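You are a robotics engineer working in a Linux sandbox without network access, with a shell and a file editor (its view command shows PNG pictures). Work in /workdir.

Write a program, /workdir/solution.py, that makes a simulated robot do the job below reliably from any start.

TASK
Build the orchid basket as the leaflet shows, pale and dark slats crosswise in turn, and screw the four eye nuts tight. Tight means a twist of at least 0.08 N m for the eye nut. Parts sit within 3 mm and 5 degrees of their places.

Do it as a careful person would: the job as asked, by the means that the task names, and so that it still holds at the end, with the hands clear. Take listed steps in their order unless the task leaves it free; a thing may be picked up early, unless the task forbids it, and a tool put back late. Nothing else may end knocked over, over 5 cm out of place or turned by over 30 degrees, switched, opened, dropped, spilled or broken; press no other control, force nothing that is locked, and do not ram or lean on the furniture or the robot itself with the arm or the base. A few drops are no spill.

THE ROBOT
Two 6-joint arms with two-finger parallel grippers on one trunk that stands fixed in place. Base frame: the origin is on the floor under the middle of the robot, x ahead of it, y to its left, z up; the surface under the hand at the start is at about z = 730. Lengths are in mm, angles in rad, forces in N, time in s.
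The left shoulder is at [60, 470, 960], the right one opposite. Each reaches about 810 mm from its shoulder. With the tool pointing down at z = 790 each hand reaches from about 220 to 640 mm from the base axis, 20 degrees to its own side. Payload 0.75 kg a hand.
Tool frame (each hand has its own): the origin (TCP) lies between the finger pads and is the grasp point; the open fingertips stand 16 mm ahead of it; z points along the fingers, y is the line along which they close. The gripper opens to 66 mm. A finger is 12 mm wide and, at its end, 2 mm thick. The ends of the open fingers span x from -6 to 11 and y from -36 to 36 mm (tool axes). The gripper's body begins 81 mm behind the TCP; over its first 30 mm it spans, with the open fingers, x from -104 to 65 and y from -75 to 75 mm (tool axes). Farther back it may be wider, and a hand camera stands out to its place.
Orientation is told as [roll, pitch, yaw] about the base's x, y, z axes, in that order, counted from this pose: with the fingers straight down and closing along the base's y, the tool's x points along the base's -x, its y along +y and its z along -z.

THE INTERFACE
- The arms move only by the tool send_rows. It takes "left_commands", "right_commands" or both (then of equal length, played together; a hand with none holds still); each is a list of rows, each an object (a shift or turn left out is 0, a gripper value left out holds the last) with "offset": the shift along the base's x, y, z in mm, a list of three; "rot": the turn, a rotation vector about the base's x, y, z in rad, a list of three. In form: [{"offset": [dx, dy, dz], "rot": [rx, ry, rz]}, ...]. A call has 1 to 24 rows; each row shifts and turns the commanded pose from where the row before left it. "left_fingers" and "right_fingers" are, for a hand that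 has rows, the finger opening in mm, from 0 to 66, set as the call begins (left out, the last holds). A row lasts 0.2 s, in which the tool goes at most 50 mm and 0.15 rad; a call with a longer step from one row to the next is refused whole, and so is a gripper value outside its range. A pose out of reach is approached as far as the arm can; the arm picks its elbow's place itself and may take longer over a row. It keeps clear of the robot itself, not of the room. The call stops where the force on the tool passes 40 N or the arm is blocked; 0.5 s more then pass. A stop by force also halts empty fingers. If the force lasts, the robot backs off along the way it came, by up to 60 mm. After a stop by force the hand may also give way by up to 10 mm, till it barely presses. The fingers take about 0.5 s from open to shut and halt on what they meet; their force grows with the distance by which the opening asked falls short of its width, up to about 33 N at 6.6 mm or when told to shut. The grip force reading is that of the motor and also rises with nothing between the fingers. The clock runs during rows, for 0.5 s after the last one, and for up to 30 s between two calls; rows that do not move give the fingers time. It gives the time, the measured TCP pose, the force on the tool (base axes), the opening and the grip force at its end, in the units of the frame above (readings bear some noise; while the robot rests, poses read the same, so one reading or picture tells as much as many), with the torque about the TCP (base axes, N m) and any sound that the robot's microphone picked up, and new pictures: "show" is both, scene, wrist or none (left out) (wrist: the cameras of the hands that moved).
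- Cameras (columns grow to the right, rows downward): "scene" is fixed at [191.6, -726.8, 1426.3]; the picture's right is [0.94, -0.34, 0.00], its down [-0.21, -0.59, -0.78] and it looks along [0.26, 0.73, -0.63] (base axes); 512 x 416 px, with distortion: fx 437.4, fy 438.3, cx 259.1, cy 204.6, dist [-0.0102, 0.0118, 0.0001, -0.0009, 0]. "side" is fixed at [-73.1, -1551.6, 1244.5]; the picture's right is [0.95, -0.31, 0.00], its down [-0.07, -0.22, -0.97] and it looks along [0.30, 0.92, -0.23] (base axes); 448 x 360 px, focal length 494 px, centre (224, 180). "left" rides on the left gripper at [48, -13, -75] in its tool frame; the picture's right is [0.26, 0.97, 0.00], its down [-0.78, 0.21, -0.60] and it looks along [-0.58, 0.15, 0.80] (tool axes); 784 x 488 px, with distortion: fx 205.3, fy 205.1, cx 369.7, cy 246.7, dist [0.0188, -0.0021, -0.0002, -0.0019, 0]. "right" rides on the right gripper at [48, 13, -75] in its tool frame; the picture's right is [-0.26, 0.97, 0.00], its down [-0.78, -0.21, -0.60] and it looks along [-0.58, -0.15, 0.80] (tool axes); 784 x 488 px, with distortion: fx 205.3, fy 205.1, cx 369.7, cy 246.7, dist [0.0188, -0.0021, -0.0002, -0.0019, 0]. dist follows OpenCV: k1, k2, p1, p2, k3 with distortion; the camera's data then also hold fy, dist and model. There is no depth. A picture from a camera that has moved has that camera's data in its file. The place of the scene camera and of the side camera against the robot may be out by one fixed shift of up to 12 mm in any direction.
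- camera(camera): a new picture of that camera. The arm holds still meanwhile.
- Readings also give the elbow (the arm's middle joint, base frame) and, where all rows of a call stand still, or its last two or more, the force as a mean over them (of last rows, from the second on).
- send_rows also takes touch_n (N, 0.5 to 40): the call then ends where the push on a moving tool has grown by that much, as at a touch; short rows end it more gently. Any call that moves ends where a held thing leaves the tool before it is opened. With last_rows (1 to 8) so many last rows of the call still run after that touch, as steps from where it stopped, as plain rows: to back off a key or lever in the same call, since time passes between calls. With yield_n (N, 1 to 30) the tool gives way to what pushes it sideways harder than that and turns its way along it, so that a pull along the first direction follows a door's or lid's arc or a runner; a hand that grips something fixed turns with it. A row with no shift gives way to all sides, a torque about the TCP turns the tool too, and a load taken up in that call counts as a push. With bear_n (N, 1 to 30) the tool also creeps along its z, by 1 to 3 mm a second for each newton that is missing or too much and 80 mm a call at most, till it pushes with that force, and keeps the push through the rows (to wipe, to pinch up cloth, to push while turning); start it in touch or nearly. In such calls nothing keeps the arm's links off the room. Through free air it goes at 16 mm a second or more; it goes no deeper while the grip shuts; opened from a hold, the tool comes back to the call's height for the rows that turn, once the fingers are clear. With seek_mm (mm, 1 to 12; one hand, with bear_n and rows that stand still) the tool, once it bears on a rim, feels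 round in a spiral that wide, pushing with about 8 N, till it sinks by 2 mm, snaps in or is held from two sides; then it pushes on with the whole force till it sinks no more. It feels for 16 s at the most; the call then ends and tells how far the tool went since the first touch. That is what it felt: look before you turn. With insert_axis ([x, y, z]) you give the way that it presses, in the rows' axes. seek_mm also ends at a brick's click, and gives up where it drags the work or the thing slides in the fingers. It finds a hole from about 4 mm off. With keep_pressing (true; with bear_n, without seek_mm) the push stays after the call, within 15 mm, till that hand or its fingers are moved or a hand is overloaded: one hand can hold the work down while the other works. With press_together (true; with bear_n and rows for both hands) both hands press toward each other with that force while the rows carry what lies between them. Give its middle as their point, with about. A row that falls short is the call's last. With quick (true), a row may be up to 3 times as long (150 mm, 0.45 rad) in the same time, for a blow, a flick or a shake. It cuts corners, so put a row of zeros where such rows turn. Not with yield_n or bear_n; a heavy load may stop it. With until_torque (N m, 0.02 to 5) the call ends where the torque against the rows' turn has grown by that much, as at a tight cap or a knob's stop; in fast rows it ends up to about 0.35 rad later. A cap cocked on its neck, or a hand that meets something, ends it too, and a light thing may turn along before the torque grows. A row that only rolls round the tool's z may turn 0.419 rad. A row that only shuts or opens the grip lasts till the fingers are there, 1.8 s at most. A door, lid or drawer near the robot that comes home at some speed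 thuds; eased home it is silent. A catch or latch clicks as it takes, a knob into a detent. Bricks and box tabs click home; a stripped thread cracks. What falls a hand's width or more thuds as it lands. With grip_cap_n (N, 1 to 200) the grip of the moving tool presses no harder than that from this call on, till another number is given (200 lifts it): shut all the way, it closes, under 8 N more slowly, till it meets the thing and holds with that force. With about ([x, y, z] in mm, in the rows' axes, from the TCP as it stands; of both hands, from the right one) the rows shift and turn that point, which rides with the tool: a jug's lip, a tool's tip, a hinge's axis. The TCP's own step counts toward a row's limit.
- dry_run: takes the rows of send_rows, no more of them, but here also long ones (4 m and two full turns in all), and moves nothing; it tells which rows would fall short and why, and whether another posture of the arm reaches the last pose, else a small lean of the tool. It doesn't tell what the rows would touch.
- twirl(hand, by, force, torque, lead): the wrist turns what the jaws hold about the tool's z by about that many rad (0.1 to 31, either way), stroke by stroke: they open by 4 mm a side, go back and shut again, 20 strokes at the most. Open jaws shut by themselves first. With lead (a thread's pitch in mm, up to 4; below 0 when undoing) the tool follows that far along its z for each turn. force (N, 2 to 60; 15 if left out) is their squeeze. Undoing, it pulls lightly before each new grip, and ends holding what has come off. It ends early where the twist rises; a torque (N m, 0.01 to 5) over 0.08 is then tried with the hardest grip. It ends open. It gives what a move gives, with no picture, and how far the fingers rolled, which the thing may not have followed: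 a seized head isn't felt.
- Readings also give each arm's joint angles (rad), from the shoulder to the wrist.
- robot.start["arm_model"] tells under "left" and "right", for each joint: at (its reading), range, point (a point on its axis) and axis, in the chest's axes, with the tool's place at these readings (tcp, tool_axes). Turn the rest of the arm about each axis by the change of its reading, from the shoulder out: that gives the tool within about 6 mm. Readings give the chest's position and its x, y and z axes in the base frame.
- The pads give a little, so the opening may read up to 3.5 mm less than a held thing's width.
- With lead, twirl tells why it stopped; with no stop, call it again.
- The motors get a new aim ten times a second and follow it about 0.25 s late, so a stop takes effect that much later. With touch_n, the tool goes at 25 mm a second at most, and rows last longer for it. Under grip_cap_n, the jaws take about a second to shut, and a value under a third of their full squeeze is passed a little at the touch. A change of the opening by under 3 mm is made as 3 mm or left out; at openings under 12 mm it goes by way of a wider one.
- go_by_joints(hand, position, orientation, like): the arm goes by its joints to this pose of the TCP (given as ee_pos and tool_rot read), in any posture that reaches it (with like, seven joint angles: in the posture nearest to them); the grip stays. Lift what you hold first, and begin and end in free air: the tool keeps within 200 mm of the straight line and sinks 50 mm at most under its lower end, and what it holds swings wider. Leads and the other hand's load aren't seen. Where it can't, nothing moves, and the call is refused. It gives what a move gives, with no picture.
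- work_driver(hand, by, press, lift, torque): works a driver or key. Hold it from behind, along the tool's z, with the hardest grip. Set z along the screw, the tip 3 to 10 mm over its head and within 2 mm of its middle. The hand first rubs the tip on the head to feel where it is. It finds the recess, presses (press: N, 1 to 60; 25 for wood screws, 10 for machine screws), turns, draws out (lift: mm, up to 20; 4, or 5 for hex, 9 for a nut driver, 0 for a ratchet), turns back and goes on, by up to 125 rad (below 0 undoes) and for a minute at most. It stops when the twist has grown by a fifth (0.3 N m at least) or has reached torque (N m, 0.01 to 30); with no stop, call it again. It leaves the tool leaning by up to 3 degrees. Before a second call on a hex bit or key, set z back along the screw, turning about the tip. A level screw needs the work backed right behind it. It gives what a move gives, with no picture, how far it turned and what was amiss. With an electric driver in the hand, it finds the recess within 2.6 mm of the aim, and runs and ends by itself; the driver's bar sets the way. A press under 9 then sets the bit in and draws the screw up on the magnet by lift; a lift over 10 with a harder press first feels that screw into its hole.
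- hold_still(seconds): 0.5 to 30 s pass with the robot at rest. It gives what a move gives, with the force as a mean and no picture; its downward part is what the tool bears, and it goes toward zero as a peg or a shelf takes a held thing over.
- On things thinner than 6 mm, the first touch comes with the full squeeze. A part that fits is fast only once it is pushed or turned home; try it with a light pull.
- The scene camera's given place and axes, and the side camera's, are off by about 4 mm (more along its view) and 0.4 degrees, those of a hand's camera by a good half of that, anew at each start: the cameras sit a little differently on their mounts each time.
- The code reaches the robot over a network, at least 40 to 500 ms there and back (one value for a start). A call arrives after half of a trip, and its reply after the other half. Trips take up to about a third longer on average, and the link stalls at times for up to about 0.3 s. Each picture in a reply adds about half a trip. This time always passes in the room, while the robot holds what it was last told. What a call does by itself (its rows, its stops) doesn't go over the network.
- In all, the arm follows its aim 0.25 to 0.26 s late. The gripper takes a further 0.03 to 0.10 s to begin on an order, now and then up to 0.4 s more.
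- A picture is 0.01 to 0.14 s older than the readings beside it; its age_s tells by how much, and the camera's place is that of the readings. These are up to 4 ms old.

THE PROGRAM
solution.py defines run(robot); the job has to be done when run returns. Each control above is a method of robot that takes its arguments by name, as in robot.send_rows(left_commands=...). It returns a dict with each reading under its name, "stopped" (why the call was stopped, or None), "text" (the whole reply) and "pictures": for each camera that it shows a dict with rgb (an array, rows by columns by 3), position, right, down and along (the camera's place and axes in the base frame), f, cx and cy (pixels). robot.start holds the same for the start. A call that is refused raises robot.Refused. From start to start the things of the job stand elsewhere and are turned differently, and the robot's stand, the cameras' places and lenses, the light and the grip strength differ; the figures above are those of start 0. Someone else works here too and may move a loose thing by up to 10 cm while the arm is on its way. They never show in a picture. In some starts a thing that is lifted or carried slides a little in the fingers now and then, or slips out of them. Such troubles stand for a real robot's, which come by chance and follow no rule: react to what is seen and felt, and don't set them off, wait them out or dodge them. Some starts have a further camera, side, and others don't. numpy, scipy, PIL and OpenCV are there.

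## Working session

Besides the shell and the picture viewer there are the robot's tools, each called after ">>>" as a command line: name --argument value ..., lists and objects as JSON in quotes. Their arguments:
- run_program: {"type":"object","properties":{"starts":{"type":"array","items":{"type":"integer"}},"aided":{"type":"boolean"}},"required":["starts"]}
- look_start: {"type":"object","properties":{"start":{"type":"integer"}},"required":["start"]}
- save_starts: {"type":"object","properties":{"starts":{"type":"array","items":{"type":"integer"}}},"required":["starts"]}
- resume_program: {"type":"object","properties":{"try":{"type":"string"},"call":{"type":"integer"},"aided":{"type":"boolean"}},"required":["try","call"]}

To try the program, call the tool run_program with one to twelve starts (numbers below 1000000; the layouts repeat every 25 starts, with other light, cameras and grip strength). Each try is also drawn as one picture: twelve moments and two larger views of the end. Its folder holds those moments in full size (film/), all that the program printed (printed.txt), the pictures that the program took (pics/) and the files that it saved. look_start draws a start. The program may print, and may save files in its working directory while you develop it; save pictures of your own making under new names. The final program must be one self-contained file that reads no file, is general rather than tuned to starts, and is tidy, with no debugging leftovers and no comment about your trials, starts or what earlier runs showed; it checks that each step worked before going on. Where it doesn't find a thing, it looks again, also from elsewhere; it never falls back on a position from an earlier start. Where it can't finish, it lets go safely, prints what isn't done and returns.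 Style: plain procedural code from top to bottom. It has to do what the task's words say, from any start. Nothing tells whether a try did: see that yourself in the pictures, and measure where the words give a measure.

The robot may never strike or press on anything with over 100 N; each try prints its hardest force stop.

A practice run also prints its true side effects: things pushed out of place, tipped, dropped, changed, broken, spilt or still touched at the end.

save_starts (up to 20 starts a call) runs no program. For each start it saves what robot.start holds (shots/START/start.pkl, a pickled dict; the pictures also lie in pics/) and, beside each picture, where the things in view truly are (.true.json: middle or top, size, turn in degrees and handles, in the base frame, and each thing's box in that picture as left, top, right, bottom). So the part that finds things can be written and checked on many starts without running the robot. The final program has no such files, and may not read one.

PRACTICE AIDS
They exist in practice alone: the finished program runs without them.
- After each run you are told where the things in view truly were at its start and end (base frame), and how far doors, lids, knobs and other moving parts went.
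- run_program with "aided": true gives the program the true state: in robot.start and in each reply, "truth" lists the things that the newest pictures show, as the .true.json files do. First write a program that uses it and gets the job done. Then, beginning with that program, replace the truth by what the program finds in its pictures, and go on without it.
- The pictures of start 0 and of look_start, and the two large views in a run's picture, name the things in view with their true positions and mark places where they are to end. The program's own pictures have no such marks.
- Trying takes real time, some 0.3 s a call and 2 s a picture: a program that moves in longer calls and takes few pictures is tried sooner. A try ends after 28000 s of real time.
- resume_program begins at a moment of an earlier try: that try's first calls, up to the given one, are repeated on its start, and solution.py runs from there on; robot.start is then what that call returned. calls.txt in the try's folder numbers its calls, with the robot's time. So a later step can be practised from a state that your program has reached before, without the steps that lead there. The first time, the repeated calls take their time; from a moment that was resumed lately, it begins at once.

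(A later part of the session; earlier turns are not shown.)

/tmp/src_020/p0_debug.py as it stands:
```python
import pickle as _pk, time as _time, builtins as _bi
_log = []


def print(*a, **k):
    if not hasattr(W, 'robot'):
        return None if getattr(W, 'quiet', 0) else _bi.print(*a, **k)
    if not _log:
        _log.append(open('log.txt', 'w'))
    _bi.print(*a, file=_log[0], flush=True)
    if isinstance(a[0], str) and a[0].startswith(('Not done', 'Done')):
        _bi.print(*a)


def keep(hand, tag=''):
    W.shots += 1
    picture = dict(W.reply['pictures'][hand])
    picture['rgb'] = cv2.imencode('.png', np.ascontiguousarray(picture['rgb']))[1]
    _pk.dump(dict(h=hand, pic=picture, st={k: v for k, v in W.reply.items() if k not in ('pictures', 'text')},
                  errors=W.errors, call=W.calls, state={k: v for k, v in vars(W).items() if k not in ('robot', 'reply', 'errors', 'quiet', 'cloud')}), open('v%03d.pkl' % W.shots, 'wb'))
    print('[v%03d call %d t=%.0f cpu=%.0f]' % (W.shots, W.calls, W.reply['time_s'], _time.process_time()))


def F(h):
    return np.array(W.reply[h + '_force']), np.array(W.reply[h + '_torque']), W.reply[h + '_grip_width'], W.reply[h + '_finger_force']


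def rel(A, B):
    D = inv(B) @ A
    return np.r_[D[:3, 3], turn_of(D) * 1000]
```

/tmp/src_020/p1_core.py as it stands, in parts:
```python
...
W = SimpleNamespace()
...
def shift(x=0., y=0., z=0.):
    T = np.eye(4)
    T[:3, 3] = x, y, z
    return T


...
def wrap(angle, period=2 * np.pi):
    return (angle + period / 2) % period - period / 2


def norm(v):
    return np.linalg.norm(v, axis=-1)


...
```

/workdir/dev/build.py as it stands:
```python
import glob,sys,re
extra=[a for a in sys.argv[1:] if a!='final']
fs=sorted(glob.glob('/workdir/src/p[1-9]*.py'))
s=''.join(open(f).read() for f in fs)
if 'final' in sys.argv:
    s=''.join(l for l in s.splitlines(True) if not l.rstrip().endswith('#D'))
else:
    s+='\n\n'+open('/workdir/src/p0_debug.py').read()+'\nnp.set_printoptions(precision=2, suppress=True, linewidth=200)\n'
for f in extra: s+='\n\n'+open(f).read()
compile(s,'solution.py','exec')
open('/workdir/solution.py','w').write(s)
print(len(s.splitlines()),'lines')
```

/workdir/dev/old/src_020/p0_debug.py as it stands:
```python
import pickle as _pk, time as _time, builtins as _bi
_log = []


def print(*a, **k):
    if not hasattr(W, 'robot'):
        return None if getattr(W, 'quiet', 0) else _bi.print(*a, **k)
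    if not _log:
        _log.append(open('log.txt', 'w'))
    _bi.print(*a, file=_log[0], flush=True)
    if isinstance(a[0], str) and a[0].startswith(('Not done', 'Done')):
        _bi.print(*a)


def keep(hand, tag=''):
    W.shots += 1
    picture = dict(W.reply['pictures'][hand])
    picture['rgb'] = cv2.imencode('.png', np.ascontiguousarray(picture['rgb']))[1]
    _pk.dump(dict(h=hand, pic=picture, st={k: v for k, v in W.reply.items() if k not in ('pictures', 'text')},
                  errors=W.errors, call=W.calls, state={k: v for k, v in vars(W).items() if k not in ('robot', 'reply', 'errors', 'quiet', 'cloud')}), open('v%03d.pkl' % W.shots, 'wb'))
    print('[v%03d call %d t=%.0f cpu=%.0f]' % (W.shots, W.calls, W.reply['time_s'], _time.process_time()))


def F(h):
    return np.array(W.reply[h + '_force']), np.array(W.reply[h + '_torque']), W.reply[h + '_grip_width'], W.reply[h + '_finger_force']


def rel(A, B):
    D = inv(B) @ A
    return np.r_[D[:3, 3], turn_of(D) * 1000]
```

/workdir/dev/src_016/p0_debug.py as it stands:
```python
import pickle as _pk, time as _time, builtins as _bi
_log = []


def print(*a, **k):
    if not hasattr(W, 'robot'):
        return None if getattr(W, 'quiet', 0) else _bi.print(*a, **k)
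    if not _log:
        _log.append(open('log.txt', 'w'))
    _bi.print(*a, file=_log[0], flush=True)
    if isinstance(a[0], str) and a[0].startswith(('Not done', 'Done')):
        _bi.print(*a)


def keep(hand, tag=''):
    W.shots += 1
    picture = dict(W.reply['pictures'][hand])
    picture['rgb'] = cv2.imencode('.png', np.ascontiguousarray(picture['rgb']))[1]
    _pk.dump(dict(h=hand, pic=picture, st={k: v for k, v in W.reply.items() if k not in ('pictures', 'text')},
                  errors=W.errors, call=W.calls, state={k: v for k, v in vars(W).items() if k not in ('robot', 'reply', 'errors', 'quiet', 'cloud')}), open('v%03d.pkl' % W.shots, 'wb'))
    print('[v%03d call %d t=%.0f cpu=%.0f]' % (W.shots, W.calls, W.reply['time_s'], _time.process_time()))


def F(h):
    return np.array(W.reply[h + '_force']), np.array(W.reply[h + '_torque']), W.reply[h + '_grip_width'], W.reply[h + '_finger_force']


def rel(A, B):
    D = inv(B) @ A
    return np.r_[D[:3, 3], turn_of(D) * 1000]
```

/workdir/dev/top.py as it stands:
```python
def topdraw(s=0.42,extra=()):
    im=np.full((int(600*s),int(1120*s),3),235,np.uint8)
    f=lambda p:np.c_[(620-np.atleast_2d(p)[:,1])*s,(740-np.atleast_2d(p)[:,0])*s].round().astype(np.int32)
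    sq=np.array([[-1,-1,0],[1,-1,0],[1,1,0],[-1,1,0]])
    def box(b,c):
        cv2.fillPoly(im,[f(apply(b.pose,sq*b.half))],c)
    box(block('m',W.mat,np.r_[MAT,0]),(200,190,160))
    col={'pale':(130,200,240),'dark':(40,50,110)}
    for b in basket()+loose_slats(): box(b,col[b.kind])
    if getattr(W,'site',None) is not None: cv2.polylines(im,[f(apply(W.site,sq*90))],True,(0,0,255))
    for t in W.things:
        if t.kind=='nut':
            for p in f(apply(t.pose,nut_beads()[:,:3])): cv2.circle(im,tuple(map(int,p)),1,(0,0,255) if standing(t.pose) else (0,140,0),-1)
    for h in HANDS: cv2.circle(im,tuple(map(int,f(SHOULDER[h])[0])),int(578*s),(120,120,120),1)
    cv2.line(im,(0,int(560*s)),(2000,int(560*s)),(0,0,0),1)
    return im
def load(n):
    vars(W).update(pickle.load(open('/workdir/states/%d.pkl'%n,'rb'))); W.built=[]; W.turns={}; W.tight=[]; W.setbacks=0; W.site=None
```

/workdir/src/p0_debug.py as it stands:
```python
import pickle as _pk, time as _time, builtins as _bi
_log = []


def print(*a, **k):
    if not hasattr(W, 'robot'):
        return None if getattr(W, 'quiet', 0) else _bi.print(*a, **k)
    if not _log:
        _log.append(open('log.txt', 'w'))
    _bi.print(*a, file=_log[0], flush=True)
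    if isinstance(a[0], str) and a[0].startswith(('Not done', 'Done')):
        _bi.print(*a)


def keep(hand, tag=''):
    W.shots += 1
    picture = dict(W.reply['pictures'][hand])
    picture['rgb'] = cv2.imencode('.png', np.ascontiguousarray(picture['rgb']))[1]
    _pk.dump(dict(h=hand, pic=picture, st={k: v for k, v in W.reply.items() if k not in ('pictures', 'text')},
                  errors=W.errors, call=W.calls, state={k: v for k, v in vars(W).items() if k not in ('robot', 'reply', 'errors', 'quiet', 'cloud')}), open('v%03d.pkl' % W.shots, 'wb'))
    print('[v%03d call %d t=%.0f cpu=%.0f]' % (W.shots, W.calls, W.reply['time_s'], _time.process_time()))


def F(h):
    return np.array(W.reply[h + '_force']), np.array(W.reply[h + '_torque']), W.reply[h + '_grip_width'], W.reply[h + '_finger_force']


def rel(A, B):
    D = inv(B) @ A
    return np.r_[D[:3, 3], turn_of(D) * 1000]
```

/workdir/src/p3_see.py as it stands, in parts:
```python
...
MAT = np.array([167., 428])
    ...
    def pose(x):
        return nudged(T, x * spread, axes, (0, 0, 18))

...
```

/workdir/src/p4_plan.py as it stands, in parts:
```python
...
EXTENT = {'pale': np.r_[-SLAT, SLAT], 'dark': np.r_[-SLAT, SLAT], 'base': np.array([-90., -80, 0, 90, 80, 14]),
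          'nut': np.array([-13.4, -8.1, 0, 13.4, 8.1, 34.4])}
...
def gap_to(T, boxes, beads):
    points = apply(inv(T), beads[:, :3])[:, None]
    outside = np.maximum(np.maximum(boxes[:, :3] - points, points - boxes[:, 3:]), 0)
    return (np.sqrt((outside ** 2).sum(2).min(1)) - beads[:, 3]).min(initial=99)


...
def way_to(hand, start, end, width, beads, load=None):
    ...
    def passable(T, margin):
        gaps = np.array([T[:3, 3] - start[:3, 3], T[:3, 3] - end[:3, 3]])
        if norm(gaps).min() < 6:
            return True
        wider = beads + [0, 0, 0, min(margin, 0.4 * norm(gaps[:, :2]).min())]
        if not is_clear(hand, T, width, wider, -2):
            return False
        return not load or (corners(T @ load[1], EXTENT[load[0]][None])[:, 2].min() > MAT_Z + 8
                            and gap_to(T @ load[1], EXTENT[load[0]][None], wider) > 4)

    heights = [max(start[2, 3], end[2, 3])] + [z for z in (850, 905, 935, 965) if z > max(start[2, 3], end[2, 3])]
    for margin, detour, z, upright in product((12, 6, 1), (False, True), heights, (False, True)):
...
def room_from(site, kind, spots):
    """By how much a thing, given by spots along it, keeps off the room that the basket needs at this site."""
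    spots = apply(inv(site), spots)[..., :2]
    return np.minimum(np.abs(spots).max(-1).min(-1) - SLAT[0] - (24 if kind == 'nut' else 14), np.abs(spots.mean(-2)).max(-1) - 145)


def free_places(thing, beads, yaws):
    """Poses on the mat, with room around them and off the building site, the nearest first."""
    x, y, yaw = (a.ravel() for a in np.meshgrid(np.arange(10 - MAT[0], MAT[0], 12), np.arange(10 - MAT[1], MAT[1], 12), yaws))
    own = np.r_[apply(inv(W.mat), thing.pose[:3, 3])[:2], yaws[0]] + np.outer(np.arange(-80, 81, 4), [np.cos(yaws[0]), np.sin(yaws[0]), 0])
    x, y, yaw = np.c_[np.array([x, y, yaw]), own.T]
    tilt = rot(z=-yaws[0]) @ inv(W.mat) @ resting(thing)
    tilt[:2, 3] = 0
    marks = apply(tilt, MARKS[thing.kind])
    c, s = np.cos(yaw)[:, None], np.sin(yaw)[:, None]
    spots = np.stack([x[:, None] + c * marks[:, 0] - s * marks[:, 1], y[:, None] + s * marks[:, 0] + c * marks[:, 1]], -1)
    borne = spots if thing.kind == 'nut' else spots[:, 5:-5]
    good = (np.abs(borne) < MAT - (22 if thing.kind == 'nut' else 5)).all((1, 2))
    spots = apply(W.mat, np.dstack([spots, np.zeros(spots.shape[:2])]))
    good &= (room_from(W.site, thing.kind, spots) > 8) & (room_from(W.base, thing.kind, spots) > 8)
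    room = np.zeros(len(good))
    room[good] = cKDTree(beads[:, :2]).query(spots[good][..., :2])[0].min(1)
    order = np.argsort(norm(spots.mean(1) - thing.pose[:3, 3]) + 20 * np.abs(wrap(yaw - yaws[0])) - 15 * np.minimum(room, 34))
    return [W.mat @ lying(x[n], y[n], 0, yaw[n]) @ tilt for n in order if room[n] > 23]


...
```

View /tmp/a.png

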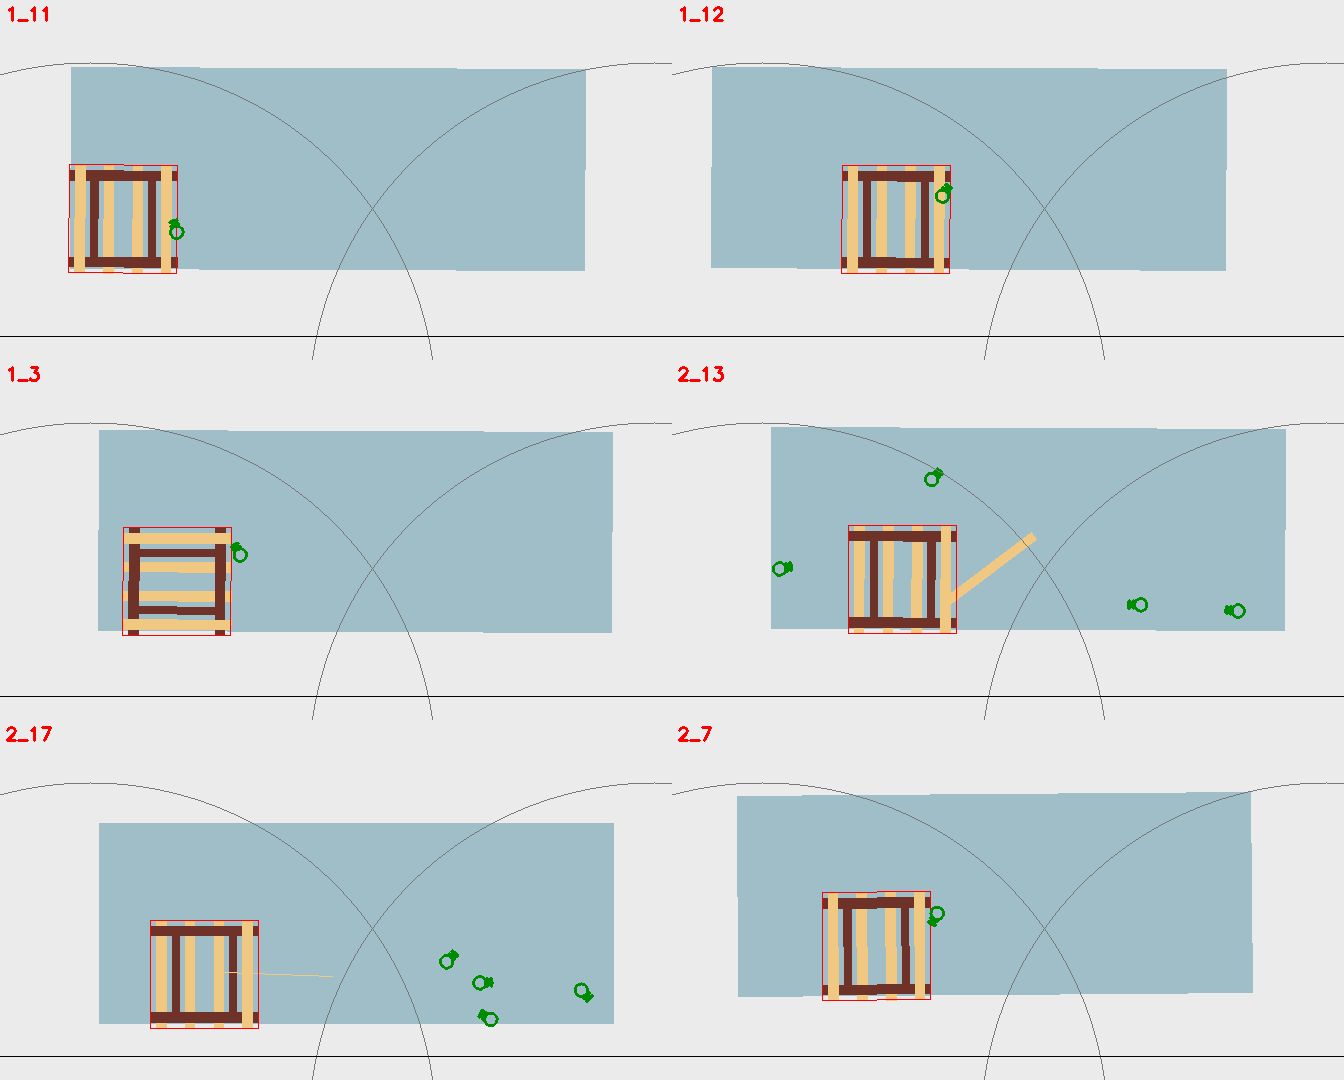

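```bash
cd /workdir; grep -h -B3 "^STOP" runs/020_start*/log.txt runs/01[456]_start*/log.txt | grep -vE "^\[v|fits|strange" | cut -c1-110 | grep -B3 -iE "left the|lost|slip|held" | head -190
```

```text
(array([-2.9, -0.6,  5. ]), array([ 0.  , -0.01,  0.01]), 25.5, 33.2)
TROUBLE the fingers have missed a nut 1329
  go left [407.6  470.31 922.95] [ 0.02  0.07  1.97 -0.07  1.15 -0.43] [ 0.11 -2.38 -2.36]
STOP 1334 stopped in row 5 (left hand): the held thing left the tool; the commanded pose is now the measured o
--
sight pale [318.77  12.05 744.76] [ 0.44 -0.25  0.2   0.04 -0.45 -0.28] 0.99
closed [-1.06 -1.81 -1.58] [ 0.84  1.31  1.98 -5.82  2.28  2.44] (array([-3.7,  8.2,  4.4]), array([-0.22, -0.
STOP 92 stopped in row 5 (left hand): the held thing left the tool; the commanded pose is now the measured one
--
sight pale [309.47  13.3  744.42] [ 0.21 -0.44 -0.2  -0.13  0.5   0.59] 0.99
closed [-0.29 -0.14  0.15] [ 0.39  0.24  0.45 -3.58  4.42  5.82] (array([-1. ,  2.2,  6.8]), array([-0.05,  0.
STOP 126 stopped in row 5 (left hand): the held thing left the tool; the commanded pose is now the measured on
--
sight pale [470.05 438.21 746.08] [ 0.19  0.55  0.04  0.14 -0.17 -0.13] 1.0
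closed [-0.54  1.01  1.01] [ 0.85 -0.9   0.39 -0.73 -3.84  0.44] (array([-3.8,  0.4,  3.7]), array([-0.04, -0.
STOP 328 stopped in row 5 (left hand): the held thing left the tool; the commanded pose is now the measured on
--
closed [ 0.21  0.34 -0.01] [-0.31 -0.43  0.51  1.1  -1.92  0.79] (array([ 5.7, -1.4,  7.9]), array([0.03, 0.43
  go left [486.63 304.05 807.2 ] [-0.37  0.57  1.61  0.01  0.96 -0.35] [ 1.73 -1.23  0.66]
== slat 9
STOP 454 stopped in row 4 (left hand): the held thing left the tool; the commanded pose is now the measured on
--
sight pale [367.34 -30.91 746.  ] [ 0.05 -0.06 -0.04  0.18 -0.29 -0.18] 1.0
closed [ 0.09 -0.24  0.89] [ 0.12  0.64  0.41 -0.47 -5.   -3.57] (array([0. , 1.6, 7.3]), array([ 0.12,  0.14,
STOP 564 stopped in row 5 (left hand): the held thing left the tool; the commanded pose is now the measured on
--
closed [-0.28  0.31  0.15] [ 0.55  0.49  2.16 -2.52 -1.32  1.17] (array([-0.5,  4.1,  5.9]), array([0.02, 0.08
  go left [280.46 -51.58 820.04] [-1.17  0.92  0.9   0.01  1.32 -0.61] [ 0.02 -0.96  3.68]
== start nut 2
STOP 1709 stopped in row 2 (left hand): the held thing left the tool; the commanded pose is now the measured o
--
sight nut [282.88 -34.94 749.38] [-0.03 -0.07 -0.49 -0.94 -4.47  2.1 ] 0.84
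closed [-0.14 -0.75 -0.33] [ 0.04  0.66  0.43 -0.32  0.45 -3.39] (array([-0.3,  1.4,  7.3]), array([0.13, 0.11
STOP 1742 stopped in row 5 (left hand): the held thing left the tool; the commanded pose is now the measured o
--
sight pale [472.83 442.13 746.45] [-0.09  0.21 -0.69 -0.09  0.48  0.13] 0.82
closed [ 0.14 -0.02  0.75] [ 0.06  0.17 -0.14 -1.53 -2.32  1.17] (array([-1.2,  1.5,  5.8]), array([-0.02, -0.
STOP 250 stopped in row 5 (left hand): the held thing left the tool; the commanded pose is now the measured on
--
closed [-0.29  0.31  0.5 ] [ 0.34 -0.6   0.69 -0.58  2.53  2.91] (array([ 2.9, -1.2,  6.9]), array([ 0.13,  0.
  go left [437.81 443.03 807.34] [-0.09  0.38  1.97  0.06  0.81 -0.04] [-0.89 -0.7   0.53]
== slat 2
STOP 283 stopped in row 5 (left hand): the held thing left the tool; the commanded pose is now the measured on
--
sight pale [ 466.85 -200.51  744.9 ] [-1.25  0.31  0.49 -0.32 -0.45  0.26] 1.0
closed [ 0.37  1.27 -0.46] [ 0.13 -1.56  1.65  0.48  1.27 -2.14] (array([-0.4,  0. ,  6.6]), array([-0.14,  0.
STOP 728 stopped in row 5 (right hand): the held thing left the tool; the commanded pose is now the measured o
--
closed [ 0.44 -0.33  0.21] [-0.65  0.52  0.68 -1.36  1.56  8.91] (array([ 5. , -3.5,  9.5]), array([0.27, 0.35
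  go left [413.78 104.36 893.03] [-0.81  0.61  1.22  0.    1.29  1.55] [-1.19  1.53 -1.78]
== put [361.56 372.37 739.  ] -1.56
STOP 105 stopped in row 10 (left hand): the held thing left the tool; the commanded pose is now the measured o
--
closed [ 0.53 -1.34  1.88] [ 0.58  3.53 -1.02 -5.9  -1.25  4.36] (array([-10.9,   4. ,   7.8]), array([-0.08, 
  go left [628.81 173.69 802.95] [-0.37  0.89  1.17 -0.66  0.63 -2.15] [-2.37 -0.59 -1.93]
== put [565.2  201.26 739.  ] 2.09
STOP 900 stopped in row 4 (left hand): the held thing left the tool; the commanded pose is now the measured on
--
sight pale [570.78 402.12 745.71] [-0.17 -0.01 -0.17  0.33 -0.41 -0.03] 1.0
closed [0.08 0.57 0.05] [ 0.42 -0.46  1.05  1.89 -0.01  2.03] (array([-5. ,  1.8,  5.4]), array([-0.07, -0.34,
STOP 156 stopped in row 5 (left hand): the held thing left the tool; the commanded pose is now the measured on
--
--
sight pale [612.81 400.68 744.79] [ 0.28 -0.   -0.21 -0.13  0.31 -1.03] 1.0
closed [-0.81  0.14 -0.14] [ 1.12 -0.23  0.95 -2.64  1.93 -5.5 ] (array([1.4, 0.9, 5.6]), array([-0.04,  0.39,
STOP 173 stopped in row 5 (left hand): the held thing left the tool; the commanded pose is now the measured on
--
closed [0.93 0.64 1.13] [-1.04 -0.78 -0.21 -5.7   2.11  2.4 ] (array([ 4.6, -7. ,  9.5]), array([ 0.46,  0.18,
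  go left [347.18 -14.19 807.4 ] [-1.03  0.9   0.98 -0.04  1.24  0.46] [-0.07  0.21  1.35]
== slat 4
STOP 277 stopped in row 4 (left hand): the held thing left the tool; the commanded pose is now the measured on
--
sight pale [393.66 -18.5  746.07] [-0.3   0.12 -0.27  0.22 -0.15 -0.14] 1.0
closed [0.58 0.27 1.27] [ 0.09  0.82  2.76 -5.77 -0.73 -0.63] (array([-7.1, 12.2,  3.3]), array([-0.28, -0.03,
STOP 559 stopped in row 5 (left hand): the held thing left the tool; the commanded pose is now the measured on
--
--
sight nut [ 365.94 -175.91  749.5 ] [  0.02  -0.21  -0.5   -1.52 -17.9    6.24] 0.68
closed [-0.44  1.37  0.54] [-0.37 -1.59  0.44 -2.66 -4.07 -2.05] (array([-1.1,  3.5,  6.1]), array([ 0.18,  0.
STOP 1151 stopped in row 5 (left hand): the held thing left the tool; the commanded pose is now the measured o
--
sight nut [371.19  -5.18 739.03] [-0.25  0.17  0.01 -1.3   0.72 10.05] 0.9
closed [ 0.09  0.76 -0.18] [-0.13 -0.74  0.84 -6.22 -3.7   0.46] (array([ 0.8, -0.5,  6.7]), array([ 0.05,  0.
STOP 1331 stopped in row 5 (left hand): the held thing left the tool; the commanded pose is now the measured o
--
  settle [ 0.61 -0.32  3.82] [ 0.46 -8.45  6.23  0.15 -4.21 -3.52]
  settle [-0.51 -0.29  0.49] [ 0.02 -1.07  0.44 -4.63  0.71 14.37]
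closed [ 0.1  -1.09  2.87] [ 0.7   3.08 -3.17 -4.82  3.06  6.61] (array([-4.9,  6.6,  8.4]), array([ 0.39,  0.
STOP 260 stopped in row 5 (left hand): the held thing left the tool; the commanded pose is now the measured on
```

```bash
cd /workdir; python3 - <<'E'
p='src/p4_plan.py'; s=open(p).read()
s=s.replace("""                            and gap_to(T @ load[1], EXTENT[load[0]][None], wider) > 4)

""","""                            and gap_to(T @ load[1], EXTENT[load[0]][None], wider) > min(4, snug - 2))

    snug = load and min(gap_to(shift(z=z) @ T @ load[1], EXTENT[load[0]][None], beads) for T in (start, end) for z in (0, 30, 60))
""")
s=s.replace("""    order = np.argsort(norm(spots.mean(1) - thing.pose[:3, 3]) + 20 * np.abs(wrap(yaw - yaws[0])) - 15 * np.minimum(room, 34))
""","""    merit = 15 * np.minimum(room, 34)
    if thing.kind == 'nut':
        merit += 3 * np.minimum(np.minimum(room_from(W.site, 'nut', spots) + 24, (MAT - np.abs(np.c_[x, y])).min(1)), 90)
    order = np.argsort(norm(spots.mean(1) - thing.pose[:3, 3]) + 20 * np.abs(wrap(yaw - yaws[0])) - merit)
""")
open(p,'w').write(s)
E
export OMP_NUM_THREADS=1 OPENBLAS_NUM_THREADS=1; rm /tmp/dry_*; (timeout 570 python3 dev/dry.py 0.0 1 $(seq 0 24) > /tmp/d1.txt &  timeout 570 python3 dev/dry.py 0.12 2 $(seq 0 24) > /tmp/d2.txt; wait); cut -d' ' -f1-4 /tmp/d1.txt | tr '\n' ';'; echo;  cut -d' ' -f1-4 /tmp/d2.txt | tr '\n' ';'; echo; grep -h -E 'FAIL|!|CRASH' /tmp/d1.txt /tmp/d2.txt | cut -c1-700; head -8 /tmp/d1.txt
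```

```text
0 OK 39 13s;1 OK 40 11s;2 OK 40 13s;3 OK 39 14s;4 OK 42 16s;5 OK 41 15s;6 OK 40 11s;7 OK 39 12s;8 OK 39 13s;9 OK 39 16s;10 OK 39 17s;11 OK 38 11s;12 OK 40 11s;13 OK 41 15s;14 OK 38 16s;15 OK 38 12s;16 OK 37 10s;17 OK 40 13s;18 OK 40 12s;19 OK 38 14s;20 OK 40 15s;21 OK 40 17s;22 OK 40 17s;23 OK 40 15s;24 OK 40 13s;
0 OK 53 15s;1 OK 69 14s;2 OK 54 15s;3 OK 49 16s;4 OK 61 27s;5 OK 60 17s;6 OK 45 12s;7 OK 53 14s;8 OK 49 16s;9 OK 49 19s;10 OK 56 25s;11 OK 49 14s;12 OK 47 12s;13 OK 47 16s;14 OK 52 17s;15 OK 53 14s;16 OK 45 11s;17 OK 57 17s;18 OK 49 17s;19 OK 52 17s;20 OK 55 19s;21 OK 50 17s;22 OK 46 16s;23 OK 56 15s;24 OK 45 14s;
0 OK 39 13s Lp Lp Lp Ld Ln Lb Lp* Lp* Lp* Lp* Ld* Ld* Lp* Rp Lp* Ld* Ld* Rp Lp* Rp Lp* Ld-0.6 Ld* Rd Ld* Rp Lp* Rp Lp* Ln-0.7 Ln** Ln-0.7 Ln** Ln-0.3 Ln-0.7 Ln** Rn Ln+0.8 Ln**
1 OK 40 11s Lp Lp Lp Ld Ln Lb Lp* Lp* Lp* Lp* Ld* Ld* Lp Lp* Rp-0.3 Lp* Ld* Ld* Rp Lp* Rp Lp* Ld-0.7 Ld* Rd Ld* Rp Lp* Rp Lp* Ln-0.7 Ln** Ln-0.7 Ln** Rn Ln+0.8 Ln** Rn Ln+0.8 Ln**
2 OK 40 13s Lp Lp Lp Ld Ln Lb Lp* Lp* Lp* Lp* Ld* Ld* Lp* Rp Lp* Ld* Ld* Rp Lp* Rp Lp* Ld-0.6 Ld* Rd Ld* Rp Lp* Rp Lp* Ln-0.7 Ln** Ln Ln-0.7 Ln** Rn Ln+0.8 Ln** Rn Ln+0.8 Ln**
3 OK 39 14s Lp Lp Ld Ld Ln Lb Lp* Lp* Lp* Lp* Ld* Ld* Lp* Rp Lp* Ld* Ld* Lp-0.6 Lp* Rp Lp* Ld-0.7 Ld* Rd Ld* Rp Lp* Rp Lp* Ln-0.7 Ln** Ln-0.3 Ln-0.7 Ln** Rn-0.3 Ln+0.8 Ln** Rn Ln**
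4 OK 42 16s Lp Lp Ld Ld Ld Ln Lb Lp* Lp* Lp* Lp* Ld* Ld* Lp Lp* Rp Lp* Ld* Ld Ld* Rp Lp* Rp Lp* Ld-0.3 Ld* Rd Ld* Rp Lp* Rp Lp* Ln-0.7 Ln** Ln-0.7 Ln** Rn Ln+0.8 Ln** Rn+0.3 Ln+0.8 Ln**
5 OK 41 15s Lp Lp Lp Ld Ln Lb Lp* Lp* Lp* Lp* Ld* Ld* Lp* Rp-0.3 Lp* Ld* Rd-0.3 Ld* Rp-0.3 Lp* Rp Lp* Rd Ld* Rd Ld* Rp Lp* Rp Lp* Ln-0.7 Ln** Ln-0.6 Ln-0.7 Ln** Rn Ln-0.7 Ln** Rn Ln+0.8 Ln**
6 OK 40 11s Lp Ld Ld Ld Ln Ln Lb Lp* Lp* Lp* Lp* Ld* Ld* Lp* Lp-0.3 Lp* Ld* Ld* Rp Lp* Rp Lp* Ld-0.3 Ld* Rd Ld* Rp Lp* Rp Lp* Ln-0.7 Ln** Ln-0.7 Ln** Rn Ln+0.8 Ln** Rn Ln+0.8 Ln**
7 OK 39 12s Lp Ld Ld Ld Ln Lb Lp* Lp* Lp* Lp* Ld* Ld* Lp* Lp-0.3 Lp* Ld* Ld* Rp Lp* Rp Lp* Ld-0.6 Ld* Rd Ld* Rp Lp* Rp Lp* Ln+0.8 Ln** Ln-0.7 Ln** Ln-0.3 Ln-0.7 Ln** Ln-0.7 Ln+0.8 Ln**
```

```bash
cd /workdir; python3 dev/build.py; mkdir -p dev/old/src_029; cp src/* dev/old/src_029/
```

```text
1824 lines
```

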